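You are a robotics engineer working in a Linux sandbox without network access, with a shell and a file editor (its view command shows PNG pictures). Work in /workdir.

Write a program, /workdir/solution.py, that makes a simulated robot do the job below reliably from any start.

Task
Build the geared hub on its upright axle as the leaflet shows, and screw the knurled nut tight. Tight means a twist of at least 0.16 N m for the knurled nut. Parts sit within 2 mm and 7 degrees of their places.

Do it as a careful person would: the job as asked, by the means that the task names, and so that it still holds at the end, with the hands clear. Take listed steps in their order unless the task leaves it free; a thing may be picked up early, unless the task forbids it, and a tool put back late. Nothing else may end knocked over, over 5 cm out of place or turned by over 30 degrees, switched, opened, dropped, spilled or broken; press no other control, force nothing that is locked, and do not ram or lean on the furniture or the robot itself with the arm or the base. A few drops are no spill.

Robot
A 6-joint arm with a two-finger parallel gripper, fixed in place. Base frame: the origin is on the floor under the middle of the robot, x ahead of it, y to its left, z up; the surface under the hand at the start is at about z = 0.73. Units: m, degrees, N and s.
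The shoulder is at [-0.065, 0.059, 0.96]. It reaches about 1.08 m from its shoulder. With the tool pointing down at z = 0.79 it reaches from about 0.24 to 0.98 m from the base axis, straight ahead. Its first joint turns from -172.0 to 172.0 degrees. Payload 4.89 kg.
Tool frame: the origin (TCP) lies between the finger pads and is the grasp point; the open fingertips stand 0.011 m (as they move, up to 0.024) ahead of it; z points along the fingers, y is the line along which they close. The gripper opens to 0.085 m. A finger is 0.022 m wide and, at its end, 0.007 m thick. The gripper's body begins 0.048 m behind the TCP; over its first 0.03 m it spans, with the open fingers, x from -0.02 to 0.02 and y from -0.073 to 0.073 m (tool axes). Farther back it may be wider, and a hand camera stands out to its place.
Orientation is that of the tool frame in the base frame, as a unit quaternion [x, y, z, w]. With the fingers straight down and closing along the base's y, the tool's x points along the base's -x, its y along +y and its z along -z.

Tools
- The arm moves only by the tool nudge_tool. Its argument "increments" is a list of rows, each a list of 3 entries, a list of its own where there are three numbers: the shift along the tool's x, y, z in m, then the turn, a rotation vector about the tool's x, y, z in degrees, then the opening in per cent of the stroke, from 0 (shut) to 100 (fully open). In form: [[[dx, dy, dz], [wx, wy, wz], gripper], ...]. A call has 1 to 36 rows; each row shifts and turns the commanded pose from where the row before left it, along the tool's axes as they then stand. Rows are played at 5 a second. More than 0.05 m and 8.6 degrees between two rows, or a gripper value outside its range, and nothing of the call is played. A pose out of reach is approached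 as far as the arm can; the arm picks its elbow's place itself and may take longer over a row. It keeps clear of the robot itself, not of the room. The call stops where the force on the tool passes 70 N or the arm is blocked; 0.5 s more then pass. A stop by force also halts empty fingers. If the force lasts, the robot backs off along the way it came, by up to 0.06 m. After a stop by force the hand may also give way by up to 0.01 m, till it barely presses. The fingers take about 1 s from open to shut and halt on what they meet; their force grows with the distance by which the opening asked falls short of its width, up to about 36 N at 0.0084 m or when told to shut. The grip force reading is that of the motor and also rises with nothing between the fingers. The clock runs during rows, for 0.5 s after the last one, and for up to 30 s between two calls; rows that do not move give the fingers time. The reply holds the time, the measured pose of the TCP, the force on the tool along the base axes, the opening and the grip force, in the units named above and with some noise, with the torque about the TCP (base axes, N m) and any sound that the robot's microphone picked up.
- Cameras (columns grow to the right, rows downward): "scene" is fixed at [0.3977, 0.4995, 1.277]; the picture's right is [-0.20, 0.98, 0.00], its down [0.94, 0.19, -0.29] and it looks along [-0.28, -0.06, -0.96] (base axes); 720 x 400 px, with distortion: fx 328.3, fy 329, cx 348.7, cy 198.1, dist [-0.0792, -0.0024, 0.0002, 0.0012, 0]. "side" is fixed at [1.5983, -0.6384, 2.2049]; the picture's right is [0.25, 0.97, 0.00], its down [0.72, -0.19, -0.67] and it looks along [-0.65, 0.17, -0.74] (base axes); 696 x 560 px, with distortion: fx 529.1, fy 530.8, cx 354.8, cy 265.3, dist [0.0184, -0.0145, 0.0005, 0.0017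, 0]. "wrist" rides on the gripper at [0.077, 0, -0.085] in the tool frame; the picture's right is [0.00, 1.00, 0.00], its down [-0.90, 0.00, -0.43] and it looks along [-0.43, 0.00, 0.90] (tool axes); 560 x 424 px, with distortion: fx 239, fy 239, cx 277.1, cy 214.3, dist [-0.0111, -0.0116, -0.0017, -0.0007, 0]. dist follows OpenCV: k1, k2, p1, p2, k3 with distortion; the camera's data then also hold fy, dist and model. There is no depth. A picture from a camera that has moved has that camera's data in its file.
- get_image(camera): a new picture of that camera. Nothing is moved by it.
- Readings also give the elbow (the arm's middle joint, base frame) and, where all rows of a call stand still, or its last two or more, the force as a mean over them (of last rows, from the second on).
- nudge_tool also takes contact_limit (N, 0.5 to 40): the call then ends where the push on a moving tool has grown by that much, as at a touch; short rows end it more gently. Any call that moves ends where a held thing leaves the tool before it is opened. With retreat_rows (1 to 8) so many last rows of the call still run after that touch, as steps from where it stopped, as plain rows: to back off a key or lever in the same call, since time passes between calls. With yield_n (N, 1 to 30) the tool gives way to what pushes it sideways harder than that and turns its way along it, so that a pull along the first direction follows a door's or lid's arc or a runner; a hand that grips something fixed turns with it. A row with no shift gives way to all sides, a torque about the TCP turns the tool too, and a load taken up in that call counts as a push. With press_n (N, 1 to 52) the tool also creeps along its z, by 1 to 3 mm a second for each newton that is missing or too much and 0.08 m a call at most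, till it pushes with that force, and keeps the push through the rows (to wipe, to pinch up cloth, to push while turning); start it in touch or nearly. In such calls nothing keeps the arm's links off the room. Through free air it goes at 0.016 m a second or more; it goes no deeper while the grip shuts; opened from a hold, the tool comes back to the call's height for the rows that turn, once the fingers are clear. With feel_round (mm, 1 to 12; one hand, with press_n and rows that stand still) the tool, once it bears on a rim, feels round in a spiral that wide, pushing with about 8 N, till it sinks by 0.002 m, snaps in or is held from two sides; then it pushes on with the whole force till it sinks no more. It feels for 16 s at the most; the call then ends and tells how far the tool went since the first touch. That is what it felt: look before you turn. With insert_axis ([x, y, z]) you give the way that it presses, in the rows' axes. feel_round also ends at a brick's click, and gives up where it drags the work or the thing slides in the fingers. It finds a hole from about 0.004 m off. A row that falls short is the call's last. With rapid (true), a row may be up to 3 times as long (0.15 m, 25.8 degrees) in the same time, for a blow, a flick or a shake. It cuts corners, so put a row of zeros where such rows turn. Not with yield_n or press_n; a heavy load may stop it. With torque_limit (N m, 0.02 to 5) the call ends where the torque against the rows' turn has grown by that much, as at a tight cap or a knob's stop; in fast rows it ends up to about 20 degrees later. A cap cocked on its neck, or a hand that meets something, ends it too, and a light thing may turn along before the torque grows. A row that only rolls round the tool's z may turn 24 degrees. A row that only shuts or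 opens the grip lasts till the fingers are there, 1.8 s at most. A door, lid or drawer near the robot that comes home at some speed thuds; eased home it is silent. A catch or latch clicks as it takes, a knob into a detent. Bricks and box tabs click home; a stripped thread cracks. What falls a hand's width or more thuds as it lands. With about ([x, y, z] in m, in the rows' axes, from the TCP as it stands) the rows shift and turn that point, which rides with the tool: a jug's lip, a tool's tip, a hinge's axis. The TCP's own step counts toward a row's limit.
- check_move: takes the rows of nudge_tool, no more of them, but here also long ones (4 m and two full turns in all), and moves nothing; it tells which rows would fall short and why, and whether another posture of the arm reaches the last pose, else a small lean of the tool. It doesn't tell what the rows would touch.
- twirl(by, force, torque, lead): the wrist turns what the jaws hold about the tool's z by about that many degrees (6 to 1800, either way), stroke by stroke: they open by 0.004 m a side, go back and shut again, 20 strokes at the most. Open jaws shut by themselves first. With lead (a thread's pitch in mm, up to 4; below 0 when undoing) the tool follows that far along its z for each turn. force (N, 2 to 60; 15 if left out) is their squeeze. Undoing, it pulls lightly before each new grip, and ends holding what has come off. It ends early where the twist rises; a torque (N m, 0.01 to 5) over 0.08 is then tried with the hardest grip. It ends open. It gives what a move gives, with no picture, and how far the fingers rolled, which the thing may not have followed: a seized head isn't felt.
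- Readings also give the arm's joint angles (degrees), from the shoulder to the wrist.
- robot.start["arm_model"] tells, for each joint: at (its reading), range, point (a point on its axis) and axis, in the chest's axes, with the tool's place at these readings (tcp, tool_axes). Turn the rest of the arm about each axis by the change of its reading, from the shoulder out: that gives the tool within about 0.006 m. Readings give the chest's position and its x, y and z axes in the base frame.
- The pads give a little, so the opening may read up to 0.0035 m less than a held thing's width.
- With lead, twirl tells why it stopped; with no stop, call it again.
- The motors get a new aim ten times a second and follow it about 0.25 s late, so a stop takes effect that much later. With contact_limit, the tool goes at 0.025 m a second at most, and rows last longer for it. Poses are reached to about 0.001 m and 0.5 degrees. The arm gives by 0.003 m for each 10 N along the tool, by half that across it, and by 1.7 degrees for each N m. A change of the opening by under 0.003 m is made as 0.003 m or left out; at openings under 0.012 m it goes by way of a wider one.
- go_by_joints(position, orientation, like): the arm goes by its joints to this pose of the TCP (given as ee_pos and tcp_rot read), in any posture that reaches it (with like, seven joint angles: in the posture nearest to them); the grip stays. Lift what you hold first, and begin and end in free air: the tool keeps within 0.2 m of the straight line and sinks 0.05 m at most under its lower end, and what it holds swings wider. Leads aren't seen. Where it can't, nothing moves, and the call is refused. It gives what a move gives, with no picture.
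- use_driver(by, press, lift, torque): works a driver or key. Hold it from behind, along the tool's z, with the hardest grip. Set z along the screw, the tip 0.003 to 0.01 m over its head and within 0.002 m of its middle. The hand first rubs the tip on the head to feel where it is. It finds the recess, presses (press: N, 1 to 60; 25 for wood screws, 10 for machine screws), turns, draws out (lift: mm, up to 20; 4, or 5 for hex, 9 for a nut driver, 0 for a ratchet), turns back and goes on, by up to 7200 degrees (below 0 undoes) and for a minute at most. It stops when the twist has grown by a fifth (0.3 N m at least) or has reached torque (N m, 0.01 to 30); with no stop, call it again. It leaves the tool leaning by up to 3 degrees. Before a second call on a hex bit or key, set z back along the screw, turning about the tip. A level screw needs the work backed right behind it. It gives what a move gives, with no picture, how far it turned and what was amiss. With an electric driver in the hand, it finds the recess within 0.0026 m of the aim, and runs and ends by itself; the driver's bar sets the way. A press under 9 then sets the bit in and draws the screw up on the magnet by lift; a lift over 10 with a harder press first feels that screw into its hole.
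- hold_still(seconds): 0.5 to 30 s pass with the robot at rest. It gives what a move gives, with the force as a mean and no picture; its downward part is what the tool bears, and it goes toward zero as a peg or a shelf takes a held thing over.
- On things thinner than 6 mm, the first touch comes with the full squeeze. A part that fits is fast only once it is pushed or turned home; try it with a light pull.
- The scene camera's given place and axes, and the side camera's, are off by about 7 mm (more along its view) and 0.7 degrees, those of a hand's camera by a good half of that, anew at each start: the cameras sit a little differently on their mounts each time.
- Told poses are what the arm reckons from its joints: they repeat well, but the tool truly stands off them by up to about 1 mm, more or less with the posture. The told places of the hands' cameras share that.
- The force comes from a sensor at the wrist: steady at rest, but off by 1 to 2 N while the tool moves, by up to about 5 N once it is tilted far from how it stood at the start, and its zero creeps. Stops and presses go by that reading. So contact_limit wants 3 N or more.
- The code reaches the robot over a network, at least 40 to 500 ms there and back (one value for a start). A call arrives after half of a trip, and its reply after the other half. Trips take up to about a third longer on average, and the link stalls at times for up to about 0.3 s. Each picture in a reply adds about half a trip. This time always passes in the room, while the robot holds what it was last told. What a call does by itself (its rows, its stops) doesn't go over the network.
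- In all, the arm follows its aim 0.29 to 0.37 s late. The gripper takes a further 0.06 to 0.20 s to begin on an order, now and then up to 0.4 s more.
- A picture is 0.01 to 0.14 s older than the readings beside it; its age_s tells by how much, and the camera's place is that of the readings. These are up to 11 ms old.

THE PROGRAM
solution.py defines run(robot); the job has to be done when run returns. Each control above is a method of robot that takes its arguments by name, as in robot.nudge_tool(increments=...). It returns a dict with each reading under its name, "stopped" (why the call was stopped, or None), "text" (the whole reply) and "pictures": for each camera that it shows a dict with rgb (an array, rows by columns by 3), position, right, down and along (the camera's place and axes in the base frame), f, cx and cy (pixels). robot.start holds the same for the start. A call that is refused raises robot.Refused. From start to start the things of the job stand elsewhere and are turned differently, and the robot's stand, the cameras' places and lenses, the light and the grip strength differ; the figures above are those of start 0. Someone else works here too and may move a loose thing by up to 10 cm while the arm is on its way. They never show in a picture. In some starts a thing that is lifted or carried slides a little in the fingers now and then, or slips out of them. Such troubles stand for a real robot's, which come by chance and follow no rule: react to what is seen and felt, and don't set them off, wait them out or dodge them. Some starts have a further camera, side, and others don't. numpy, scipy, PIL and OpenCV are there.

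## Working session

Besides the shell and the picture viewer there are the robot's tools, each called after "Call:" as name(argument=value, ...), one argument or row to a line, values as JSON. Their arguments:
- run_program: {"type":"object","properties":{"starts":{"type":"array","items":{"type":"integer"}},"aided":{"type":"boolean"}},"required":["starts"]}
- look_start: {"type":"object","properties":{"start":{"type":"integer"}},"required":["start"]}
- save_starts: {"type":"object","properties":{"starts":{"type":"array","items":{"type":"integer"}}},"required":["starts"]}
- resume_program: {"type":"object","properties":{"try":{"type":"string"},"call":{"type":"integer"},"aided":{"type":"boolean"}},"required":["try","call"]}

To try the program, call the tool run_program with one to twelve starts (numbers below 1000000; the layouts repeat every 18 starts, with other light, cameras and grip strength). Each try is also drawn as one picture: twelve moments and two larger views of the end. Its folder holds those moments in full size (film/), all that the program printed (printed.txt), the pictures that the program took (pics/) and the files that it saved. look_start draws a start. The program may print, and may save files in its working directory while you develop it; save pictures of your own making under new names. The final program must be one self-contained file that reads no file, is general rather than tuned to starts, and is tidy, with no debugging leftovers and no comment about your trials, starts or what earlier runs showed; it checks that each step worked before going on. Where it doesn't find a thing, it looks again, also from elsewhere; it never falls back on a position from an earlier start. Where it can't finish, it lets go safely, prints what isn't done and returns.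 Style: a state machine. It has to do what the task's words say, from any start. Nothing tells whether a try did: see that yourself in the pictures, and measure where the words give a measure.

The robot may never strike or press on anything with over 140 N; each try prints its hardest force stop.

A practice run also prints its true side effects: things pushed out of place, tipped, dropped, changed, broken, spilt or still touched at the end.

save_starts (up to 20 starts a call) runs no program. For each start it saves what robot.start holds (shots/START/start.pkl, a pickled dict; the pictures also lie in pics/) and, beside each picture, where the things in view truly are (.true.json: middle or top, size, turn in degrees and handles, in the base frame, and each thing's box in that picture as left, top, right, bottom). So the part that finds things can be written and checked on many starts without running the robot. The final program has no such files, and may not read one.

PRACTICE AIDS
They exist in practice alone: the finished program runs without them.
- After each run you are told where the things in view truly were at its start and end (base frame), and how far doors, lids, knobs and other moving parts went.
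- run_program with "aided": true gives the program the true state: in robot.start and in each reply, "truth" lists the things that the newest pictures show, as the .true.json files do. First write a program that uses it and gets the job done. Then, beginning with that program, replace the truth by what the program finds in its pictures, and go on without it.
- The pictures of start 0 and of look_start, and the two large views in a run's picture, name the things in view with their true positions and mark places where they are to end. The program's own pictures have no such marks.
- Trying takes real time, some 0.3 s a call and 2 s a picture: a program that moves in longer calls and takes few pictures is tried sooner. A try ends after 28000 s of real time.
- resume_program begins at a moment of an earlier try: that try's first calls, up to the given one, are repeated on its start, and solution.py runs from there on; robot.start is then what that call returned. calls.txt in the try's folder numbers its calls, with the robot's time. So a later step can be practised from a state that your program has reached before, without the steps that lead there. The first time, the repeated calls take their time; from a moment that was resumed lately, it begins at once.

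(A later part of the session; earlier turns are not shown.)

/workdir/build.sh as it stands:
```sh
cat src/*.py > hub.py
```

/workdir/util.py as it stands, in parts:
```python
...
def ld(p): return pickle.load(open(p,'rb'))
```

```bash
cd /workdir; cat tl.py; cat util.py; cat solution.py | head -150
```

```text
# test helpers
from hub import *
import hub, pickle, glob, os, time, sys
from util import montage, ld
np.set_printoptions(precision=2,suppress=True,linewidth=220)
def toolpose(c,mode='mix'):
    R=Rotation.from_quat(c['tcp_rot']).as_matrix(); p=np.array(c['ee_pos'])*1e3
    u,_,vt=np.linalg.svd(np.column_stack([c['right'],c['down'],c['along']])); C=u@vt
    if mode=='ee': return Pose(p,R)
    if mode=='mix': return Pose(p,C@CAMERA.R.T)
    return Pose(np.array(c['position'])*1e3,C)@CAMERA.inverse()
def mk(c,site=None,mount=CAMERA,mode='cam'):
    t=toolpose(c,mode); return View(c,t if site is None else site.inverse()@t,mount,c['w']*1e3)
CAL=pickle.load(open('cal.pkl','rb')) if os.path.exists('cal.pkl') else {}
def dv(s,n):
    site,mount=CAL[s]; c=ld(f'data/{s}/{n}.pkl'); v=mk(c,site,mount); v.rgb=c['rgb']; return v
def local(s,t):
    d=ld(f'data/{s}/items.pkl'); return rotation(-d['yaw']*UP)@(np.array(t['centre'])-d['O'])*1e3-742*UP
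def rectify(v,pose,half,size=300,z=0,gamma=.7):
    g=np.linspace(-half,half,size); x,y=np.meshgrid(g,-g)
    px=v.project(pose.placed(np.stack([x,y,0*x+z],-1).reshape(-1,3))).reshape(size,size,2)
    im=v.sample(np.ascontiguousarray(v.rgb[...,::-1]),px,cv2.INTER_CUBIC); return (255*(im/255.)**gamma).astype('u1')
def truths(s):
    d=ld(f'data/{s}/items.pkl'); out=[]
    for t in d['truth']:
        if any(k in t['name'] for k in('bearing','planet','cage plate','gear ring','clutch','hub shell','dust cover','sleeve','knurled')) and t['centre'][2]>.7:
            out.append((t['name'],local(s,t),t['yaw']-d['yaw'],t['tilt']))
    return out
def allviews(s,pre='hles'):
    return {os.path.basename(f)[:-4]:dv(s,os.path.basename(f)[:-4]) for f in sorted(glob.glob(f'data/{s}/[{pre}]*.pkl'))}
KIND={k.name:k for k in getattr(hub,'LEAFLET',[])}
def draw(v,kind,pose,half=40,size=300,marked=True,text=''):
    px,n,vis=kind.edges(pose,v,marked); c=v.project(pose.p); s=size/(2*half)
    M=np.array([[s,0,size/2-s*c[0]],[0,s,size/2-s*c[1]]]); im=cv2.warpAffine(np.ascontiguousarray(v.rgb[...,::-1]),M,(size,size),flags=cv2.INTER_CUBIC)
    im=(255*(im/255.)**.75).astype('u1')
    for q,o in zip(px[vis],v.shows(px)[vis]): cv2.circle(im,tuple(((q*s+M[:,2])*8).round().astype(int).tolist()),8,(0,255,0) if o else (0,0,255),-1,cv2.LINE_AA,3)
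    cv2.putText(im,text,(2,12),0,.45,(0,0,255),1); return im
import cv2, numpy as np, json, glob, pickle
def montage(ims, cols, path=None):
    h=max(i.shape[0] for i in ims); w=max(i.shape[1] for i in ims)
    rows=(len(ims)+cols-1)//cols
    M=np.zeros((rows*h,cols*w,3),np.uint8)
    for k,i in enumerate(ims):
        if i.ndim==2: i=np.dstack([i]*3)
        M[k//cols*h:k//cols*h+i.shape[0],k%cols*w:k%cols*w+i.shape[1]]=i
    if path: cv2.imwrite(path,M)
    return M
def proj(c,P):
    P=np.asarray(P,float); sh=P.shape[:-1]; P=P.reshape(-1,3)-c['position']
    Q=np.stack([P@c['right'],P@c['down'],P@c['along']],-1)
    K=np.array([[c['f'],0,c['cx']],[0,c['fy'],c['cy']],[0,0,1]])
    return cv2.projectPoints(Q,np.zeros(3),np.zeros(3),K,np.array(c['dist'],float))[0].reshape(*sh,2)
def crop(c,P,half,size=320,flip=True,gamma=1.0):
    u,v=proj(c,P); s=size/(2*half)
    M=np.array([[s,0,size/2-s*u],[0,s,size/2-s*v]])
    im=cv2.warpAffine(c['rgb'][...,::-1].copy(),M,(size,size),flags=cv2.INTER_CUBIC)
    if gamma!=1: im=(255*(im/255.)**gamma).astype('u1')
    return cv2.rotate(im,cv2.ROTATE_180) if flip else im
def ld(p): return pickle.load(open(p,'rb'))
import numpy as np, cv2, pickle
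from scipy.spatial.transform import Rotation as Rot
np.set_printoptions(precision=1,suppress=True,linewidth=200)
UP=np.array([0,0,1.])
def down(yaw, tilt=0.0):
    return (Rot.from_euler('z',yaw,degrees=True)*Rot.from_euler('y',-tilt,degrees=True)*Rot.from_quat([0,1,0,0])).as_matrix()
def tip(w): return float(np.interp(w,[0,.0148,.0258,.0388,.0513,.068,.085],[.0241,.0241,.0237,.0226,.0206,.0169,.0107]))
def pct(w): return float(np.clip(w/0.00085,0,100))
class Arm:
    def __init__(s, robot):
        s.r=robot; s.last=robot.start; s.g=pct(s.last['gripper_width']) if s.last['gripper_force']<5 else 0.; s.n=0
    @property
    def p(s): return np.array(s.last['ee_pos'],float)
    @property
    def R(s): return Rot.from_quat(s.last['tcp_rot']).as_matrix()
    def rows(s,p,R,g,step=0.045,astep=8.0):
        p0,R0=s.p,s.R
        rv=Rot.from_matrix(R0.T@R).as_rotvec()
        n=int(max(1,np.ceil(np.linalg.norm(p-p0)/step),np.ceil(np.degrees(np.linalg.norm(rv))/astep)))
        out=[];Rc=R0
        for k in range(n):
            out.append([list(map(float,Rc.T@(p-p0)/n)),list(map(float,np.degrees(rv)/n)),float(g)])
            Rc=Rc@Rot.from_rotvec(rv/n).as_matrix()
        return out
    def call(s,rows,**kw):
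        s.last=s.r.nudge_tool(increments=rows,**kw); s.g=rows[-1][2]; s.n+=1; return s.last
    def go(s,p,R=None,g=None,step=0.045,**kw):
        p=np.array(p,float); R=s.R if R is None else R; g=s.g if g is None else g
        rows=s.rows(p,R,g,step)
        while rows:
            s.call(rows[:36],**kw); rows=rows[36:]
            if s.last['stopped']: break
        return s.last
    def by(s,d,step=0.045,still=0,**kw):
        d=np.array(d,float); n=int(max(1,np.ceil(np.linalg.norm(d)/step-1e-9)))
        return s.call([[list(map(float,s.R.T@d/n)),[0,0,0],s.g]]*n+[[[0,0,0],[0,0,0],s.g]]*still,**kw)
    def turn(s,deg,about=None,step=8,**kw):
        n=int(np.ceil(abs(deg)/step)); w=s.R.T@UP*deg/n
        if about is not None: kw['about']=list(map(float,about))
        return s.call([[[0,0,0],list(map(float,w)),s.g]]*n,**kw)
    def fine(s,p,R):
        s.go(p+UP*.006,R); s.go(p+UP*.004,R); s.go(p+UP*.002,R); s.go(p,R)
    def grip(s,g): return s.call([[[0,0,0],[0,0,0],float(g)]]*2)
    def show(s,tag='',ref=(0,0,0)):
        l=s.last; x=l['text'].split('\n'); extra=[t for t in x if not any(t.startswith(k) for k in('clock','ee_pos','tcp_rot','force','mean force','moment','gripper_','joint','elbow','chest'))]
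        print(s.n,tag,(s.p-ref)*1e3,'F',l.get('mean force',l['force']),'M',l['moment'],'w %.1f'%(l['gripper_width']*1e3),l['gripper_force'],' '.join(extra).replace('the force on the tool changed by as much as was asked; the commanded pose now lies on the row\'s line, as far along as the tool got','TOUCH'))
    def snap(s,name,cam='wrist'):
        r=s.r.get_image(camera=cam); pic=r['pictures'][cam]; s.n+=1
        pic=dict(pic); pic['ee_pos']=s.last['ee_pos']; pic['tcp_rot']=s.last['tcp_rot']; pic['truth']=r.get('truth'); pic['w']=s.last['gripper_width']
        pickle.dump(pic,open(name+'.pkl','wb')); s.truth=r.get('truth'); return pic
    def tr(s,name):
        print('   truth',[(t['centre'],t['yaw'],t['tilt']) for t in (s.truth or []) if t['name']==name])
    def travel(s,p,R,g=None,z=0.93):
        s.go([s.p[0],s.p[1],max(z,s.p[2])]); s.go([p[0],p[1],z],R,g); s.go(p,R)
    def pick(s,c,dia,yaw,tilt,off,centre=True):
        """c: part point; off: where that point lies in the tool frame"""
        c=np.array(c,float)
        if centre:
            R=down(yaw-90); p=c-R@[0,0,tip(dia)-0.002]
            s.travel(p+UP*.04,R,pct(dia+.012)); s.go(p,R,step=.01); s.grip(0); s.show('centre',p); c[:2]+=(R[:,1]*((s.p-p)@R[:,1]))[:2]; s.grip(pct(dia+.012)); s.by(UP*.04)
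        R=down(yaw,tilt); p=c-R@off
        if centre: s.go(p+UP*.04,R)
        else: s.travel(p+UP*.04,R,pct(dia+.012))
        s.fine(p,R); s.grip(0); s.show('grip',p)
        o=s.R.T@(c-s.p); o[1]=0; ax=s.R.T@UP
        s.by(UP*.03,step=.01); return o,ax
AX=np.array([0.255,0.66,0])
def run(robot):
    a=Arm(robot)
    def goto(p,yaw,tilt):
        R=a.R; y0=np.degrees(np.arctan2(R[1,1],R[0,1]))-90; y0=(y0+120)%360-120
        if abs(yaw-y0)>150: a.go((a.p+p)/2,down((yaw+y0)/2,tilt))
        a.go(p,down(yaw,tilt),100.)
    T={}
    def snap(n):
        a.snap(n)
        for t in a.truth: T[(t['name'],tuple(t['centre']))]=t
    for t in robot.start['truth']: T[(t['name'],tuple(t['centre']))]=t
    az=np.degrees(np.arctan2(a.p[1],a.p[0]))
    for k,d in enumerate((0,35)):
        z=az+d if az<60 else az-d
        goto(np.array([.5*np.cos(np.radians(z)),.5*np.sin(np.radians(z)),1.07]),z,0); snap('first%d'%k)
    t=[t for t in T.values() if t['name']=='cage plate'][0]
    by=t['yaw']; B=Rot.from_euler('z',by,degrees=True).as_matrix(); O=np.array([*t['centre'][:2],0])-B@[-.13,-.025,0]
    W=lambda x,y,z: O+B@[x,y,z]
    goto(W(0,0,.95),by+90,0); snap('cal0')
    goto(W(0,-.01,.845),by+90,25); snap('cal1')
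    goto(W(0,0,.89),by+90,-25); snap('cal2')
    goto(W(0,0,.89),by+0,0); snap('cal3')
    for k,x in enumerate((.05,-.08,-.21,-.32)):
        goto(W(x+.034,-.02,.90),by,-25); snap('sur%d'%k)
    goto(W(0,0,.89),by+180,0); snap('cal4')
    for k,x in enumerate((-.05,.08,.21,.32)):
        goto(W(x-.034,-.02,.90),by+180,-25); snap('sur%d'%(k+4))
    goto(a.p,by+90,0)
    items=[t for t in T.values() if t['name'] in('planet cage','planet gear','gear ring','hub shell','blue bearing','axle sleeve','knurled nut')]
    items+=[dict(name='planet pin',centre=list(W(.175,-.125,.754)),tilt=0)]
    items+=[t for t in T.values() if t['name']==('red bearing','cage plate','cross clutch','dust cover')[int(az*7)%4]]
    items.sort(key=lambda t:-(B.T@t['centre'])[0])
    for k,t in enumerate(items):
        c=np.array(t['centre']); l=B.T@(c-O); yaw=by+(150 if l[0]<-.36 else 90)
        goto(np.array([c[0],c[1],.895]),yaw,0); snap('hi%02d'%k)
        if t['tilt'] not in(0,180) and l[1]<0:
            goto(np.array([c[0],c[1],.84]),yaw+(50 if l[0]<0 else -50),0); snap('ex%02d'%k)
        goto(np.array([c[0],c[1],.845 if 'shell' in t['name'] else .815]),yaw,0); snap('lo%02d'%k)
        a.go([c[0],c[1],.895])
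    pickle.dump(dict(items=items,truth=list(T.values()),O=O,yaw=by),open('items.pkl','wb'))
```

```bash
cd /workdir; cat t_cal.py t_det.py t_det2.py show1.py; ls data/0 runs runs/014* start0 start0/pics; python -c "
import pickle
s=pickle.load(open('shots/0/start.pkl','rb'))
print(s.keys()); print({k:v for k,v in s.items() if k not in('pictures',)})
print({k:{kk:(vv if kk!='rgb' else vv.shape) for kk,vv in v.items()} for k,v in s['pictures'].items()})
"
```

```text
from tl import *
res={}; RS=[]
names=('cal0','cal1','cal2','cal3','cal4','sur0','sur4')
for s in range(18):
  d=ld(f'data/{s}/items.pkl')
  for mode in ('cam',):
    t0=time.time()
    site=find_base(mk(ld(f'data/{s}/cal0.pkl'),mode=mode),755); mount=CAMERA
    V=[mk(ld(f'data/{s}/{n}.pkl'),site,mode=mode) for n in names]
    fx,slip,m=calibrate(V,(12,8,5,3,2,1.5))
    site=site@fx; mount=mount@slip
    rs=[]
    for v in V:
        v.tool=fx.inverse()@v.tool; v.mount=mount
        P,T,vis=fixture_edges(v.camera.p); px,n=v.edge(P,T); f,w=v.nearest_edges(px,n,1.5)
        sg=np.sign(((v.project(P+.1*unit(P*[1,1,0]))-px)*n).sum(1))
        r=((f-px)*n).sum(1)*sg; ok=vis&(w>.5)
        g=np.r_[np.repeat(np.arange(4),30),np.repeat([4,5],20)]
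        rs+=[[np.median(r[ok&(g==k)]) if (ok&(g==k)).sum()>5 else np.nan for k in range(6)]]
    RS.append(rs)
    print(s,mode,site.p-d['O']*1e3,round(bearing(site.R[:,0])-d['yaw'],2),slip.p,Rotation.from_matrix(slip.R).as_rotvec(degrees=True),round(m,2),'rms %.3f'%np.sqrt(np.nanmean(np.square(rs))),'%.1fs'%(time.time()-t0))
    res[s]=(site,mount)
import warnings; warnings.simplefilter('ignore')
print(np.nanmean(RS,0)); print(np.nanstd(RS,0))
pickle.dump(res,open('cal.pkl','wb'))
from tl import *
from multiprocessing import Pool
cv2.setNumThreads(1)
def job(s):
    V=[dv(s,f'sur{k}') for k in range(8)]; t0=time.time(); out=[]
    for k in LEAFLET:
        k=PIN_IN_HOLDER if k is PIN else k
        for p in candidates(k,V,*WORK_AREA,2.0,k is GEAR):
            P=Pose(p.pose.p[None],p.pose.R[None])
            sp=with_spin(k,p.pose,V); S=Pose(sp.p[None],sp.R[None])
            out.append((k.name,p.pose.p,p.pose.R,p.score,colour_evidence(k,P,V)[0],evidence(k,S,V,True)[0]))
    return out,time.time()-t0
if __name__=='__main__':
    R=Pool(2).map(job,range(18)); pickle.dump(R,open('det.pkl','wb')); print([round(t) for _,t in R])
from tl import *
from collections import defaultdict
R=ld('det.pkl'); T=defaultdict(list); F=defaultdict(list)
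for s,(out,_) in enumerate(R):
    tr=truths(s)
    for nm,p,yaw,tilt in tr:
        c=[o for o in out if o[0]==nm and length(o[1]-p)<8]
        if not c: print('missed',s,nm,p,tilt); continue
        b=max(c,key=lambda o:o[3]); lean=Pose(b[1],b[2]).lean; T[nm].append((b[3],b[5],length(b[1]-p)))
        if tilt%180 or lean>1 or length(b[1]-p)>2.5: print(s,nm,p,tilt,'->',b[1]-p,round(lean),[(round(o[3],2),round(Pose(o[1],o[2]).lean)) for o in c].__repr__().replace('np.float64',''))
    for o in out:
        if not any(nm==o[0] and length(o[1]-p)<15 for nm,p,_,_ in tr):
            near=min(tr,key=lambda t:length((t[1]-o[1])[:2])); d=length((near[1]-o[1])[:2])
            F[o[0]].append((round(float(o[3]),2),s,near[0].split()[-1] if d<KIND[near[0]].radius+KIND[o[0]].radius else tuple(o[1][:2].round().astype(int).tolist())))
for nm in T:
    f=sorted(F[nm],key=lambda x:-x[0])
    print(nm,'true',np.percentile(T[nm],[0,20,50,100],axis=0).T.ravel(),'\n    on parts',[x for x in f if isinstance(x[2],str)][:5],'\n    free',[x for x in f if not isinstance(x[2],str)][:4])
from util import *
import sys
names=sys.argv[1].split(','); kind=sys.argv[2]; size=int(sys.argv[3]) if len(sys.argv)>3 else 160
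ims=[]
for nm in names:
  for s in range(18):
    d=ld(f'data/{s}/items.pkl')
    for k,t in enumerate(d['items']):
        if nm in t['name']:
            c=ld(f'data/{s}/{kind}{k:02d}.pkl'); P=np.array(t['centre']); D=(P-c['position'])@c['along']
            half=(t.get('size',[.024])[0]*.75+.006)*239/D
            im=crop(c,P,half,size).copy(); cv2.putText(im,f'{s}.{k}',(2,12),0,.45,(0,0,255),1); ims.append(im)
montage(ims,1800//size,'t.png')
data/0:
cal0.pkl
cal1.pkl
cal2.pkl
cal3.pkl
cal4.pkl
calls.txt
ex03.pkl
ex09.pkl
film
film.png
first0.pkl
first1.pkl
hi00.pkl
hi01.pkl
hi02.pkl
hi03.pkl
hi04.pkl
hi05.pkl
hi06.pkl
hi07.pkl
hi08.pkl
hi09.pkl
hi10.pkl
hi11.pkl
items.pkl
lo00.pkl
lo01.pkl
lo02.pkl
lo03.pkl
lo04.pkl
lo05.pkl
lo06.pkl
lo07.pkl
lo08.pkl
lo09.pkl
lo10.pkl
lo11.pkl
pics
printed.txt
solution.py
sur0.pkl
sur1.pkl
sur2.pkl
sur3.pkl
sur4.pkl
sur5.pkl
sur6.pkl
sur7.pkl

runs:
002_start8
003_start0
004_start0
005_start0
007_start7
008_start7
009_start7
010_start7
011_start7
012_start7
013_start7
014_start7
015_start0
015_start2
015_start8
015_start9
016_start1
016_start10
016_start11
016_start3
016_start4
016_start5
016_start6
017_start12
017_start13
017_start14
017_start15
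017_start16
017_start17
017_start7

runs/014_start7:
axle_sleeve_done.pkl
axle_sleeve_in.pkl
axle_sleeve_over.pkl
blue_bearing_done.pkl
blue_bearing_in.pkl
blue_bearing_over.pkl
cage_plate_done.pkl
cage_plate_in.pkl
cage_plate_over.pkl
calls.txt
cross_clutch_done.pkl
cross_clutch_in.pkl
cross_clutch_over.pkl
dust_cover_done.pkl
dust_cover_in.pkl
dust_cover_over.pkl
film
film.png
gear0_done.pkl
gear0_in.pkl
gear0_over.pkl
gear1_done.pkl
gear1_in.pkl
gear1_over.pkl
gear2_done.pkl
gear2_in.pkl
gear2_over.pkl
gear_ring_done.pkl
gear_ring_in.pkl
gear_ring_over.pkl
hub_shell_done.pkl
hub_shell_in.pkl
hub_shell_over.pkl
knurled_nut_in.pkl
knurled_nut_over.pkl
pics
pin0_done.pkl
pin0_in.pkl
pin0_over.pkl
pin1_done.pkl
pin1_in.pkl
pin1_over.pkl
printed.txt
solution.py
tw0.pkl
tw1.pkl
tw2.pkl

start0:
pics

start0/pics:
000_scene.json
000_scene.png
000_side.json
000_side.png
000_wrist.json
000_wrist.png
dict_keys(['stopped', 'text', 'clock', 'ee_pos', 'tcp_rot', 'force', 'moment', 'gripper_width', 'gripper_force', 'joint angles', 'elbow', 'chest position', 'chest axes', 'pictures', 'arm_model'])
{'stopped': None, 'text': 'clock: 0.0\nee_pos: [0.1318, 0.464, 1.0399]\ntcp_rot: [0.001, 1.0, 0.0, 0.0]\nforce: [0.0, 0.0, 0.0]\nmoment: [0.0, 0.0, 0.0]\ngripper_width: 0.0852\ngripper_force: 0.1\njoint angles: [64.6, -3.8, 0.0, 108.9, 105.1, 90.0, 64.7]\nelbow: [0.0419, -0.0221, 1.384]\nchest position: [-0.0, -0.0, 0.96]\nchest axes: [[1.0, -0.0004, 0.0], [0.0004, 1.0, 0.0], [0.0, 0.0, 1.0]]', 'clock': 0.0, 'ee_pos': [0.1318, 0.464, 1.0399], 'tcp_rot': [0.001, 1.0, 0.0, 0.0], 'force': [0.0, 0.0, 0.0], 'moment': [0.0, 0.0, 0.0], 'gripper_width': 0.0852, 'gripper_force': 0.1, 'joint angles': [64.6, -3.8, 0.0, 108.9, 105.1, 90.0, 64.7], 'elbow': [0.0419, -0.0221, 1.384], 'chest position': [-0.0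, -0.0, 0.96], 'chest axes': [[1.0, -0.0004, 0.0], [0.0004, 1.0, 0.0], [0.0, 0.0, 1.0]], 'arm_model': {'at': [64.64, -3.79, 0.0, 108.9, 105.06, 89.98, 64.72], 'range': [[-170.0, 170.0], [-95.0, 112.0], [0.0, 0.0], [2.0, 164.0], [-66.0, 273.0], [-170.0, 170.0], [-175.0, 175.0]], 'point': [[0.06, 0.0, 0.0], [-0.0647, 0.0591, 0.0], [-0.0647, 0.0591, 0.0], [0.0416, -0.0224, 0.4241], [0.2037, 0.3196, 0.3219], [0.0889, 0.374, 0.3219], [0.1317, 0.4643, 0.2218]], 'axis': [[0.0, 0.0, 1.0], [-0.9037, 0.4282, 0.0], [0.0, 0.0, 0.0], [-0.9037, 0.4282, 0.0], [0.9037, -0.4282, 0.0], [-0.4282, -0.9037, 0.0008], [-0.0006, -0.0006, -1.0]], 'slides': [False, False, False, False, False, False, False], 'tcp': [0.1316, 0.4642, 0.0798], 'tool_axes': [[-1.0, 0.0014, 0.0006], [0.0014, 1.0, -0.0006], [-0.0006, -0.0006, -1.0]]}}
{'scene': {'position': array([0.3977, 0.4995, 1.277 ]), 'right': array([-0.2025,  0.9793,  0.    ]), 'down': array([ 0.9371,  0.1938, -0.2903]), 'along': array([-0.2843, -0.0588, -0.9569]), 'f': 328.3, 'cx': 348.7, 'cy': 198.1, 'fy': 329.0, 'dist': array([-0.0792, -0.0024,  0.0002,  0.0012,  0.    ]), 'model': 'radial', 'age_s': 0.034, 'rgb': (400, 720, 3)}, 'wrist': {'position': array([0.0553, 0.4648, 1.1241]), 'right': array([ 2.9e-03,  1.0e+00, -7.0e-04]), 'down': array([ 0.9029, -0.0023,  0.4299]), 'along': array([ 0.4299, -0.0019, -0.9029]), 'f': 239.0, 'cx': 277.1, 'cy': 214.3, 'fy': 239.0, 'dist': array([-0.0111, -0.0116, -0.0017, -0.0007,  0.    ]), 'model': 'radial', 'age_s': 0.04, 'rgb': (424, 560, 3)}, 'side': {'position': array([ 1.5983, -0.6384,  2.2049]), 'right': array([0.2544, 0.9671, 0.    ]), 'down': array([ 0.7174, -0.1887, -0.6706]), 'along': array([-0.6486,  0.1706, -0.7418]), 'f': 529.1, 'cx': 354.8, 'cy': 265.3, 'fy': 530.8, 'dist': array([ 0.0184, -0.0145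,  0.0005,  0.0017,  0.    ]), 'model': 'radial', 'age_s': 0.077, 'rgb': (560, 696, 3)}}
```

View /workdir/start0/pics/000_scene.png

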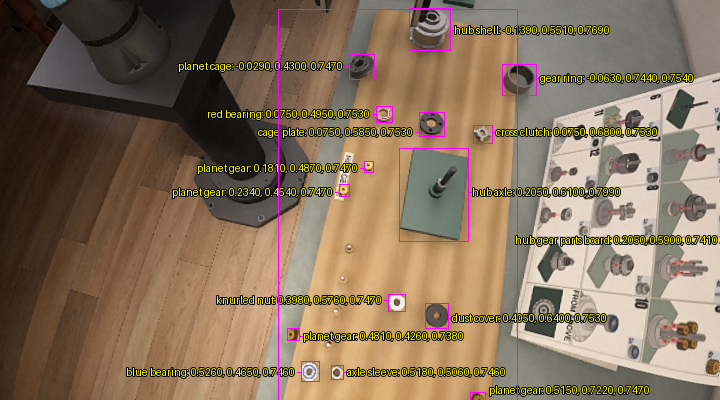

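View /workdir/leaf.png

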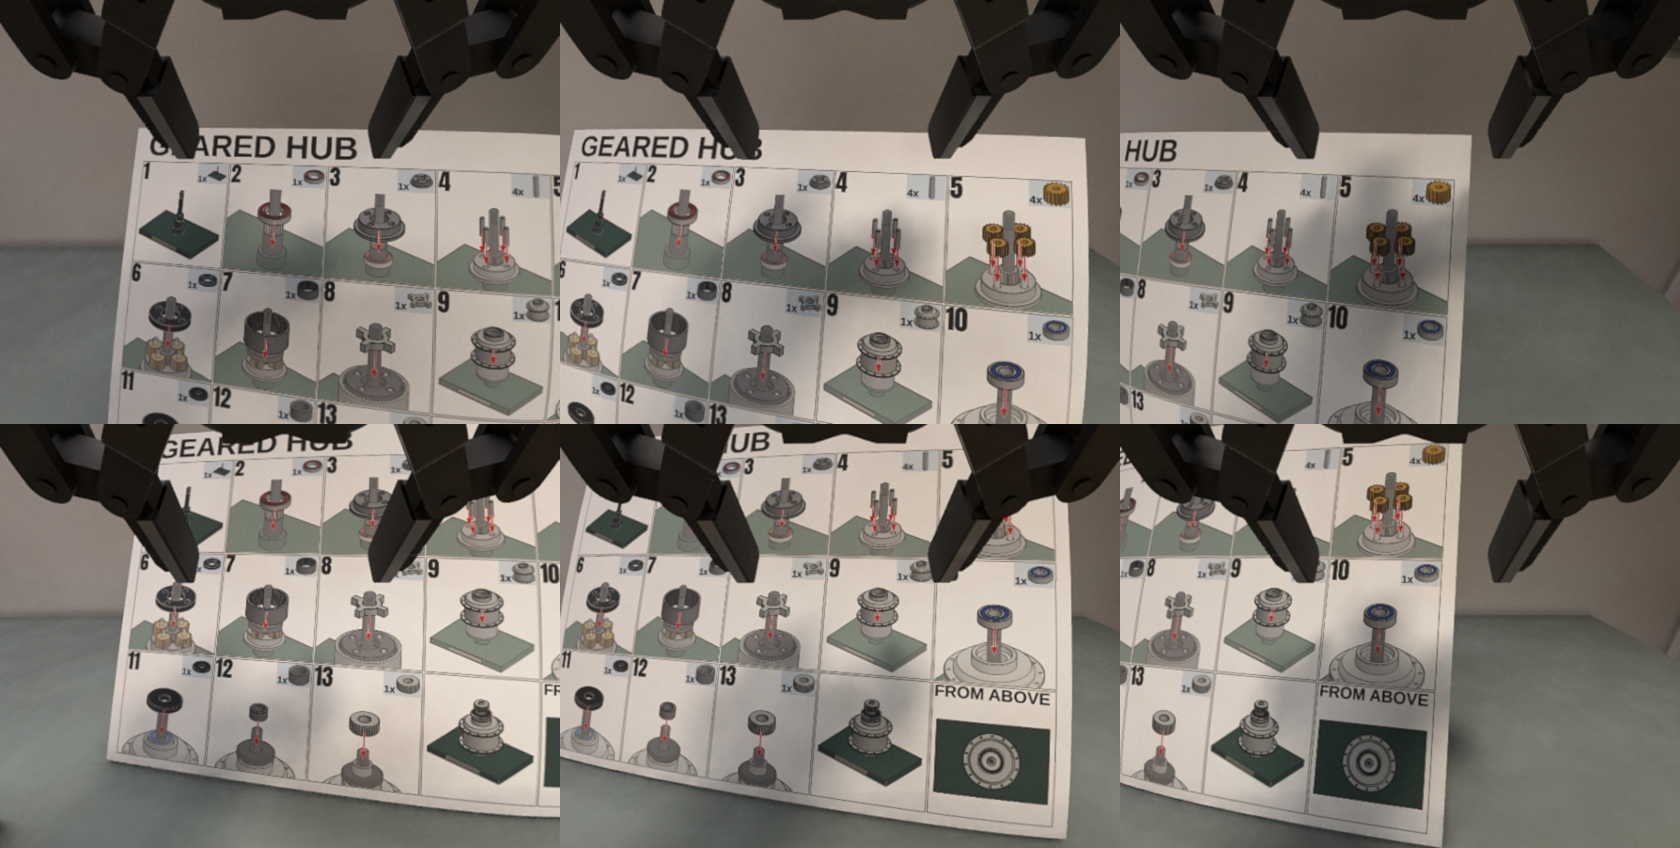

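```bash
cd /workdir; sed -n '/^AX=/,$p' runs/014_start7/solution.py; cut -c1-230 runs/014_start7/printed.txt | tail -90
```

```text
AX=np.array([0.255,0.66,0])
def put(a,name,c,dia,h,depth,zover,yaw0=90,yaw=90,at=AX,ox=0.,centre=False,fmax=14,opened=.008,tag=None,release=True):
    """c: xy + top z of the part; depth: fingertips below the top"""
    tag=tag or name.replace(' ','_')
    o,ax=a.pick(c,dia,yaw0,0,[ox,0,tip(dia)-depth],centre=centre)
    R=down(yaw); p=at+[0,0,zover+h+.003]-R@o
    a.travel(p+UP*.003,R,z=0.95); a.go(p,R); a.snap(tag+'_over'); a.tr(name)
    ref=at-R@o+UP*h
    a.by(-UP*.07,step=.004,contact_limit=4); a.show(name+' touch',ref)
    for i in range(12):
        a.by(-UP*.002,step=.001,still=2); a.show('  push',ref)
        if a.last['force'][2]>fmax: break
    a.snap(tag+'_in'); a.tr(name)
    a.by(UP*fmax*.0003,step=.002)
    if release:
        a.grip(pct(dia+opened)); a.go([*a.p[:2],.89],step=.03); a.snap(tag+'_done'); a.tr(name)
def run(robot):
    a=Arm(robot); a.n=180
    for k,(px,yaw) in enumerate(((.48,180),(.53,0))):
        put(a,'planet pin',[px,.535,.766],.005,.024,.009,.789,90,yaw,AX+down(yaw)[:,0]*.0155,-.005,fmax=4,tag='pin%d'%k)
    for k,(c,yaw) in enumerate((([.342,.503],90),([.396,.731],0),([.583,.554],180))):
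        put(a,'planet gear',[*c,.752],.015,.01,.007,.805,90,yaw,AX+down(yaw)[:,0]*.0155,-.005,fmax=4,tag='gear%d'%k)
    put(a,'cage plate',[.125,.635,.757],.044,.007,.006,.857)
    put(a,'gear ring',[.27,.511,.766],.055,.024,.006,.857)
    put(a,'cross clutch',[.125,.73,.757],.034,.007,.006,.857)
    put(a,'hub shell',[-.084,.645,.797],.032,.055,.006,.857)
    put(a,'blue bearing',[.432,.622,.750],.026,.008,.004,.857,centre=True,fmax=25)
    put(a,'dust cover',[.455,.69,.756],.036,.006,.005,.857,fmax=25)
    put(a,'axle sleeve',[.61,.712,.751],.017,.009,.007,.857,centre=True)
    put(a,'knurled nut',[.459,.495,.752],.026,.01,.008,.857,centre=True,fmax=4,release=False)
    for i in range(4):
        a.last=robot.twirl(by=1800,lead=1,torque=0.2); a.show('twirl',AX); a.snap('tw%d'%i); a.tr('knurled nut')
        if a.last['stopped']: break
331   push [  0.2   0.6 787.9] F [-0.2, -0.04, -0.68] M [0.01, -0.02, 0.02] w 54.7 34.6 
332   push [  0.3   0.6 785.8] F [-0.46, -0.24, -0.68] M [0.01, -0.07, 0.02] w 54.7 34.6 
333   push [  0.4   0.7 783.4] F [-0.38, -0.36, -0.88] M [0.07, -0.04, 0.03] w 54.7 35.5 
334   push [  0.4   0.5 782.1] F [-0.34, -0.49, -1.01] M [0.07, -0.08, 0.04] w 54.7 35.1 
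335   push [  0.6   0.6 779.6] F [-0.18, -0.7, -0.34] M [0.14, -0.04, 0.02] w 54.7 35.2 
336   push [  0.4   0.7 779.2] F [-0.43, -0.89, 2.62] M [0.03, 0.02, 0.02] w 54.7 34.9 
337   push [  0.4   0.7 779.2] F [-0.86, -1.87, 7.21] M [0.01, 0.0, 0.01] w 54.7 35.6 
338   push [  0.5   0.7 779.1] F [-0.98, -2.7, 11.28] M [-0.05, 0.02, 0.05] w 54.7 36.0 
339   push [  0.4   0.7 779.1] F [0.37, -2.67, 15.42] M [-0.02, 0.03, 0.02] w 54.7 35.1 
   truth [([0.256, 0.661, 0.791], -151.0, 0)]
   truth [([0.256, 0.661, 0.791], -151.0, 0)]
352 grip [ 0.6  0.3 -0.1] F [-0.54, -0.81, 0.44] M [0.14, -0.08, 0.01] w 33.8 35.9 
   truth [([0.255, 0.66, 0.863], 0.0, 0)]
359 cross clutch touch [  0.1   0.3 806. ] F [-0.4, -0.4, 0.8] M [0.05, -0.06, 0.01] w 33.8 35.6 stopped in row 16: TOUCH
360   push [  0.1   0.3 806. ] F [-0.88, -1.36, 4.58] M [0.06, -0.02, 0.01] w 33.8 35.3 
361   push [  0.2   0.4 806. ] F [-1.32, -2.44, 8.85] M [0.0, -0.01, 0.0] w 33.8 35.5 
362   push [  0.1   0.3 805.9] F [0.37, -2.15, 12.65] M [-0.01, -0.02, 0.01] w 33.8 35.9 
363   push [  0.2   0.4 805.9] F [-2.07, -4.43, 17.27] M [-0.02, 0.03, 0.01] w 33.8 34.9 
   truth [([0.255, 0.661, 0.809], 0.0, 0)]
   truth [([0.255, 0.66, 0.809], 0.0, 0)]
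376 grip [-0.2  0.2 -0.3] F [0.7, 0.08, 0.39] M [-0.02, 0.06, 0.01] w 33.8 35.7 
   truth [([0.256, 0.66, 0.887], 146.0, 1)]
383 hub shell touch [  0.6   0.2 789.8] F [-0.4, -0.2, -0.4] M [0.01, -0.07, 0.02] w 33.8 35.5 
384   push [  0.7   0.3 787.8] F [-0.33, -0.01, -0.69] M [-0.01, -0.07, 0.02] w 33.8 35.5 
385   push [  0.7   0.3 785.6] F [-0.14, -0.27, -1.02] M [0.03, 0.0, 0.02] w 33.8 36.1 
386   push [  0.7   0.2 783.2] F [-0.3, -0.33, -1.02] M [0.07, -0.06, 0.02] w 33.8 35.6 
387   push [  0.8   0.4 781.7] F [-0.2, -0.44, -0.98] M [0.04, -0.02, 0.02] w 33.8 35.3 
388   push [  0.9   0.3 779.5] F [-0.15, -0.43, -0.96] M [0.03, -0.03, 0.02] w 33.8 36.3 
389   push [  0.4   0.2 778. ] F [-1.01, -0.56, 0.86] M [-0.02, 0.05, 0.02] w 33.8 35.5 
390   push [  0.4   0.  775.4] F [-0.96, -0.2, -0.84] M [-0.01, -0.09, 0.03] w 33.8 35.5 
391   push [  0.3   0.1 773.4] F [-0.6, -0.04, -0.85] M [-0.01, -0.09, 0.02] w 33.8 35.8 
392   push [  0.2   0.2 772.1] F [-0.48, -0.01, 0.05] M [-0.01, -0.03, 0.02] w 33.8 35.9 
393   push [  0.1   0.2 771.9] F [-0.77, -0.65, 4.6] M [-0.01, 0.08, 0.03] w 33.8 36.5 
394   push [  0.2   0.3 771.8] F [-0.84, -1.64, 9.18] M [-0.06, 0.1, 0.04] w 33.8 35.9 
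395   push [  0.3   0.6 771.7] F [-1.4, -2.48, 13.2] M [-0.06, 0.14, 0.09] w 33.8 35.7 
   truth [([0.256, 0.661, 0.799], 146.0, 0)]
   truth [([0.256, 0.661, 0.799], 146.0, 0)]
405 centre [ 0.  -0.4  2. ] F [-0.31, -0.84, 4.32] M [-0.02, 0.06, 0.01] w 0.0 26.5 
413 grip [-0.4  0.   0.4] F [0.35, 0.03, 0.44] M [-0.01, 0.03, 0.02] w 0.0 28.5 
   truth [([0.432, 0.646, 0.746], -59.0, 0)]
420 blue bearing touch [ -0.5   0.4 852.8] F [-0.1, -0.1, 1.1] M [0.03, -0.02, 0.02] w 0.0 29.1 stopped in row 4: TOUCH
421   push [ -0.5   0.4 852.8] F [-0.53, -1.2, 4.77] M [-0.01, -0.01, 0.03] w 0.0 28.7 
422   push [ -0.5   0.4 852.8] F [-0.94, -2.22, 9.02] M [0.02, 0.05, 0.04] w 0.0 29.3 
423   push [ -0.5   0.4 852.8] F [-1.33, -3.13, 13.0] M [-0.02, 0.05, 0.02] w 0.0 25.6 
424   push [ -0.5   0.4 852.8] F [-1.87, -4.05, 17.11] M [-0.06, 0.02, 0.02] w 0.0 26.2 
425   push [ -0.5   0.4 852.8] F [-2.35, -4.96, 21.39] M [-0.08, 0.03, 0.02] w 0.0 26.2 
426   push [ -0.5   0.4 852.7] F [-2.85, -5.84, 25.28] M [-0.06, 0.04, 0.0] w 0.0 25.6 
   truth [([0.432, 0.646, 0.746], -59.0, 0)]
   truth [([0.432, 0.646, 0.746], -59.0, 0)]
439 grip [-0.2 -0.2 -0. ] F [-0.25, 0.06, 0.26] M [-0.03, -0.07, 0.02] w 36.1 35.6 
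   truth [([0.256, 0.66, 0.863], 0.0, 0)]
446 dust cover touch [  0.7   0.2 826.7] F [-0.9, 0.0, 0.7] M [0.02, -0.13, 0.02] w 36.1 36.1 stopped in row 11: TOUCH
447   push [  0.8   0.2 826.7] F [-1.33, -0.99, 4.47] M [0.0, -0.11, 0.01] w 36.1 36.0 
448   push [  0.8   0.3 826.7] F [-1.75, -1.88, 8.73] M [-0.06, -0.09, 0.01] w 36.1 35.4 
449   push [  0.8   0.4 826.7] F [-2.26, -2.92, 12.96] M [-0.07, -0.08, 0.02] w 36.1 35.6 
450   push [  0.8   0.4 826.7] F [-2.79, -4.15, 17.09] M [-0.07, -0.06, 0.02] w 36.1 36.0 
451   push [  0.7   0.4 826.7] F [-3.3, -5.2, 21.26] M [-0.1, -0.07, 0.03] w 36.1 35.8 
452   push [  0.7   0.5 826.4] F [-3.8, -6.1, 24.9] M [-0.09, -0.06, 0.03] w 36.1 36.2 
   truth [([0.256, 0.661, 0.83], 0.0, 0)]
   truth [([0.256, 0.66, 0.83], 0.0, 0)]
462 centre [0.2 0.2 1.8] F [-0.44, -0.41, 1.16] M [0.04, -0.05, 0.01] w 0.0 26.2 
470 grip [1.  0.6 0.5] F [-0.4, -0.37, 0.69] M [0.04, -0.06, 0.02] w 16.7 35.4 
   truth [([0.255, 0.659, 0.865], -69.0, 0)]
477 axle sleeve touch [  0.3   0.5 855.7] F [-0.4, 1.1, -0.4] M [-0.08, -0.06, 0.01] w 16.7 36.2 stopped in row 4: TOUCH
478   push [ -0.2   0.5 855.5] F [0.27, 1.57, 2.75] M [0.01, -0.07, 0.01] w 16.7 35.6 
479   push [  0.1   1.1 852.2] F [-0.14, 3.26, 2.26] M [0.12, -0.05, 0.01] w 16.7 36.2 
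480   push [  0.1   1.1 850.7] F [1.15, 3.37, 1.39] M [0.15, -0.09, 0.02] w 16.7 35.4 
481   push [  0.    1.1 848.6] F [1.17, 4.01, 1.45] M [0.08, -0.08, 0.03] w 16.7 35.9 
482   push [  0.    1.1 846.2] F [1.14, 3.64, 1.56] M [0.12, -0.05, 0.03] w 16.7 35.5 
483   push [ -0.1   1.2 843.8] F [1.29, 3.25, 1.7] M [0.13, -0.02, 0.04] w 16.7 36.2 
484   push [ -0.1   1.  842.3] F [1.37, 3.22, 1.62] M [0.12, -0.01, 0.03] w 16.7 35.4 
485   push [  0.    0.9 841.2] F [0.68, 2.71, 3.67] M [0.08, -0.08, 0.04] w 16.7 36.2 
486   push [  0.2   1.  837.9] F [0.97, 3.38, 2.55] M [0.04, -0.12, 0.03] w 16.7 35.9 
487   push [  0.1   1.  836.2] F [0.49, 3.63, 2.14] M [0.08, -0.16, 0.03] w 16.7 35.7 
488   push [  0.    0.8 834.6] F [0.67, 3.35, 1.82] M [0.18, -0.11, 0.02] w 16.7 35.4 
489   push [  0.1   0.9 832.8] F [0.61, 3.58, 2.58] M [0.08, -0.15, 0.03] w 16.7 35.6 
   truth [([0.255, 0.66, 0.837], -69.0, 0)]
   truth [([0.256, 0.66, 0.837], -69.0, 0)]
499 centre [-0.2  0.   2. ] F [-1.55, -0.86, 4.4] M [-0.07, -0.14, -0.01] w 0.0 25.8 
507 grip [0.1 0.6 0. ] F [-0.4, -0.47, 0.17] M [0.01, -0.06, 0.01] w 25.5 35.4 
   truth [([0.255, 0.66, 0.865], -6.0, 0)]
514 knurled nut touch [  0.4  -0.1 850.2] F [-0.8, -0.6, 0.7] M [0.0, -0.12, 0.01] w 25.5 35.6 stopped in row 5: TOUCH
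515   push [  0.4  -0.1 850.2] F [-0.41, -4.24, 4.86] M [-0.03, -0.1, 0.05] w 25.5 36.4 
   truth [([0.255, 0.66, 0.855], -7.0, 0)]
517 twirl [  0.5   0.3 873.9] F [-0.78, -0.79, 0.09] M [0.1, -0.13, 0.02] w 38.8 0.0 fingers rolled: 1080.0 strokes: 7
   truth [([0.255, 0.66, 0.852], -8.0, 0)]
518 twirl [  1.    0.2 871.1] F [-1.28, -0.23, 0.43] M [0.0, -0.17, -0.01] w 38.4 0.0 fingers rolled: 900.0 strokes: 6
   truth [([0.255, 0.66, 0.85], 170.0, 0)]
519 twirl [  0.8   0.3 870.5] F [-0.42, -0.59, -0.25] M [0.05, -0.08, 0.01] w 38.4 0.0 fingers rolled: 126.0 strokes: 3 stopped: the twist at the wrist rose to the torque asked for
   truth [([0.255, 0.66, 0.849], -6.0, 0)]
```

```bash
cd /workdir; export OMP_NUM_THREADS=1 OPENBLAS_NUM_THREADS=1; sh build.sh; sed -i 's/fx,slip,m=calibrate(V,(12,8,5,3,2,1.5))/fx,slip,m=calibrate(V)/' t_cal.py; python t_cal.py; python - <<'E'
from tl import *
d=ld('data/7/items.pkl')
for t in d['truth']: print(t)
E
```

```text
0 cam [  1.12  -0.02 741.92] -0.03 [ 0.66 -2.53  1.28] [ 0.37 -0.    0.03] 0.9 rms 0.210 0.7s
1 cam [  0.78  -0.1  741.87] -0.1 [ 0.26 -0.5   1.91] [-0.04  0.04 -0.17] 0.93 rms 0.217 0.7s
2 cam [ -0.76   0.57 743.41] -0.11 [ 1.72 -2.27 -6.25] [ 0.28 -0.05 -0.01] 0.94 rms 0.152 0.6s
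3 cam [  1.2   -0.6  742.54] -0.11 [-2.65 -2.35 -3.7 ] [-0.22  0.44  0.1 ] 0.93 rms 0.239 0.6s
4 cam [ -0.6    0.99 741.66] 0.12 [-1.49 -0.64 -0.06] [ 0.27 -0.21  0.57] 0.92 rms 0.189 0.6s
5 cam [  0.27   0.96 742.51] 0.03 [-3.01  1.68  0.88] [-0.4   0.31 -0.04] 0.92 rms 0.253 0.6s
6 cam [ -0.38  -1.08 742.03] -0.04 [3.35 0.14 6.54] [0.23 0.39 0.02] 0.92 rms 0.208 0.6s
7 cam [ -0.97  -0.18 741.89] -0.19 [ 0.19 -2.64  2.45] [0.28 0.17 0.16] 0.86 rms 0.260 0.6s
8 cam [ -0.34  -0.7  742.14] -0.02 [2.51 0.46 0.68] [-0.19 -0.03  0.31] 0.93 rms 0.198 0.7s
9 cam [ -0.17   0.36 742.28] -0.04 [-1.    0.34  0.15] [0.42 0.13 0.11] 0.91 rms 0.270 0.6s
10 cam [  0.25   0.75 742.34] -0.05 [ 0.24 -3.06 -3.24] [ 0.28  0.57 -0.18] 0.9 rms 0.240 0.6s
11 cam [  1.21  -0.28 742.79] -0.1 [-1.04 -2.87 -4.42] [0.14 0.06 0.19] 0.92 rms 0.199 0.6s
12 cam [  0.21  -0.64 742.96] 0.06 [ 1.94 -1.55 -5.19] [-0.04 -0.33 -0.45] 0.88 rms 0.244 0.6s
13 cam [  0.53   0.23 741.4 ] 0.07 [ 0.64  0.06 -2.25] [-0.14  0.54 -0.34] 0.94 rms 0.189 0.6s
14 cam [ -0.35  -0.76 742.2 ] 0.06 [ 1.09  1.68 -6.44] [-0.09  0.32  0.37] 0.9 rms 0.216 0.7s
15 cam [  0.84   0.32 742.01] -0.13 [0.47 2.24 2.47] [0.04 0.64 0.04] 0.9 rms 0.219 0.6s
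16 cam [  0.11   1.03 742.03] 0.04 [-0.06  1.59 -3.02] [ 0.4  -0.53 -0.33] 0.9 rms 0.275 0.7s
17 cam [ -0.15  -0.19 742.29] -0.07 [ 0.23 -1.59 -3.46] [-0.18  0.37  0.08] 0.89 rms 0.261 0.7s
[[-0.02 -0.01 -0.04   nan -0.07 -0.03]
 [-0.07  0.   -0.04   nan -0.05  0.05]
 [-0.    0.06  0.1   0.33 -0.03  0.51]
 [-0.    0.08   nan  0.16 -0.01 -0.08]
 [  nan  0.13  0.09  0.1  -0.01 -0.05]
 [-0.41 -0.   -0.11  0.24 -0.2   0.17]
 [-0.12  0.04 -0.43  0.29  0.08 -0.15]]
[[0.07 0.12 0.07  nan 0.17 0.18]
 [0.12 0.08 0.14  nan 0.09 0.14]
 [0.08 0.11 0.12 0.17 0.   0.  ]
 [0.18 0.15  nan 0.15 0.16 0.15]
 [ nan 0.15 0.22 0.1  0.15 0.11]
 [0.28 0.19 0.17 0.19 0.19 0.2 ]
 [0.2  0.17 0.37 0.18 0.13 0.17]]
{'name': 'red bearing', 'centre': [0.125, 0.545, 0.753], 'size': [0.03, 0.03, 0.007], 'yaw': 0.0, 'tilt': 0, 'foot_top_z': [0.75, 0.757]}
{'name': 'planet cage', 'centre': [0.032, 0.581, 0.749], 'size': [0.055, 0.055, 0.014], 'yaw': 136.0, 'tilt': 0, 'foot_top_z': [0.742, 0.756]}
{'name': 'planet gear', 'centre': [0.342, 0.503, 0.747], 'size': [0.015, 0.015, 0.01], 'yaw': -17.0, 'tilt': 0, 'foot_top_z': [0.742, 0.752]}
{'name': 'planet gear', 'centre': [0.371, 0.774, 0.747], 'size': [0.015, 0.015, 0.01], 'yaw': 17.0, 'tilt': 0, 'foot_top_z': [0.742, 0.752]}
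{'name': 'planet gear', 'centre': [0.396, 0.731, 0.747], 'size': [0.015, 0.015, 0.01], 'yaw': 127.0, 'tilt': 0, 'foot_top_z': [0.742, 0.752]}
{'name': 'planet gear', 'centre': [0.583, 0.554, 0.747], 'size': [0.015, 0.015, 0.01], 'yaw': -68.0, 'tilt': 0, 'foot_top_z': [0.742, 0.752]}
{'name': 'cage plate', 'centre': [0.125, 0.635, 0.753], 'size': [0.044, 0.044, 0.007], 'yaw': 0.0, 'tilt': 0, 'foot_top_z': [0.75, 0.757]}
{'name': 'gear ring', 'centre': [0.27, 0.511, 0.754], 'size': [0.055, 0.055, 0.024], 'yaw': -151.0, 'tilt': 0, 'foot_top_z': [0.742, 0.766]}
{'name': 'cross clutch', 'centre': [0.125, 0.73, 0.753], 'size': [0.034, 0.034, 0.007], 'yaw': 0.0, 'tilt': 0, 'foot_top_z': [0.75, 0.757]}
{'name': 'hub shell', 'centre': [-0.084, 0.645, 0.769], 'size': [0.075, 0.075, 0.055], 'yaw': 146.0, 'tilt': 0, 'foot_top_z': [0.742, 0.797]}
{'name': 'blue bearing', 'centre': [0.432, 0.622, 0.746], 'size': [0.026, 0.026, 0.008], 'yaw': -87.0, 'tilt': 0, 'foot_top_z': [0.742, 0.75]}
{'name': 'dust cover', 'centre': [0.455, 0.69, 0.753], 'size': [0.036, 0.036, 0.006], 'yaw': 0.0, 'tilt': 0, 'foot_top_z': [0.75, 0.756]}
{'name': 'axle sleeve', 'centre': [0.61, 0.712, 0.746], 'size': [0.017, 0.017, 0.009], 'yaw': -69.0, 'tilt': 0, 'foot_top_z': [0.742, 0.751]}
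{'name': 'knurled nut', 'centre': [0.459, 0.495, 0.747], 'size': [0.026, 0.026, 0.01], 'yaw': -6.0, 'tilt': 0, 'foot_top_z': [0.742, 0.752]}
{'name': 'hub axle', 'centre': [0.255, 0.66, 0.799], 'size': [0.15, 0.1, 0.115], 'yaw': 0.0, 'tilt': 0, 'foot_top_z': [0.742, 0.857]}
{'name': 'hub gear parts board', 'centre': [0.255, 0.64, 0.741], 'size': [0.8, 0.31, 0.022], 'yaw': 0.0, 'tilt': 0, 'foot_top_z': [0.73, 0.752]}
{'name': 'planet pin', 'centre': [0.38, 0.535, 0.754], 'size': [0.005, 0.005, 0.024], 'yaw': 0.0, 'tilt': 0, 'foot_top_z': [0.742, 0.766]}
{'name': 'planet pin', 'centre': [0.43, 0.535, 0.754], 'size': [0.005, 0.005, 0.024], 'yaw': 0.0, 'tilt': 0, 'foot_top_z': [0.742, 0.766]}
{'name': 'planet pin', 'centre': [0.48, 0.535, 0.754], 'size': [0.005, 0.005, 0.024], 'yaw': 0.0, 'tilt': 0, 'foot_top_z': [0.742, 0.766]}
{'name': 'planet pin', 'centre': [0.53, 0.535, 0.754], 'size': [0.005, 0.005, 0.024], 'yaw': 0.0, 'tilt': 0, 'foot_top_z': [0.742, 0.766]}
{'name': 'hub gear leaflet', 'centre': [0.166, 0.941, 0.863], 'size': [0.42, 0.193, 0.265], 'yaw': -2.0, 'tilt': 0, 'foot_top_z': [0.73, 0.995]}
{'name': 'tensioner parts board', 'centre': [0.255, 0.725, 0.547], 'size': [0.8, 0.31, 0.022], 'yaw': 0.0, 'tilt': 0, 'foot_top_z': [0.536, 0.558]}
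{'name': 'blue nipple driver', 'centre': [-0.24, 0.658, 0.796], 'size': [0.024, 0.022, 0.108], 'yaw': 0.0, 'tilt': 2, 'foot_top_z': [0.742, 0.85]}
{'name': 'driver holder', 'centre': [-0.24, 0.66, 0.753], 'size': [0.07, 0.07, 0.046], 'yaw': 0.0, 'tilt': 0, 'foot_top_z': [0.73, 0.776]}
{'name': 'plug rack', 'centre': [-0.28, 0.535, 0.741], 'size': [0.15, 0.072, 0.022], 'yaw': 0.0, 'tilt': 0, 'foot_top_z': [0.73, 0.752]}
{'name': 'rim plug', 'centre': [-0.226, 0.553, 0.752], 'size': [0.01, 0.01, 0.008], 'yaw': 0.0, 'tilt': 0, 'foot_top_z': [0.748, 0.756]}
{'name': 'rim plug', 'centre': [-0.226, 0.517, 0.752], 'size': [0.01, 0.01, 0.008], 'yaw': 0.0, 'tilt': 0, 'foot_top_z': [0.748, 0.756]}
{'name': 'rim plug', 'centre': [-0.262, 0.553, 0.752], 'size': [0.01, 0.01, 0.008], 'yaw': 0.0, 'tilt': 0, 'foot_top_z': [0.748, 0.756]}
{'name': 'rim plug', 'centre': [-0.262, 0.517, 0.752], 'size': [0.01, 0.01, 0.008], 'yaw': 0.0, 'tilt': 0, 'foot_top_z': [0.748, 0.756]}
{'name': 'rim plug', 'centre': [-0.298, 0.553, 0.752], 'size': [0.01, 0.01, 0.008], 'yaw': 0.0, 'tilt': 0, 'foot_top_z': [0.748, 0.756]}
```

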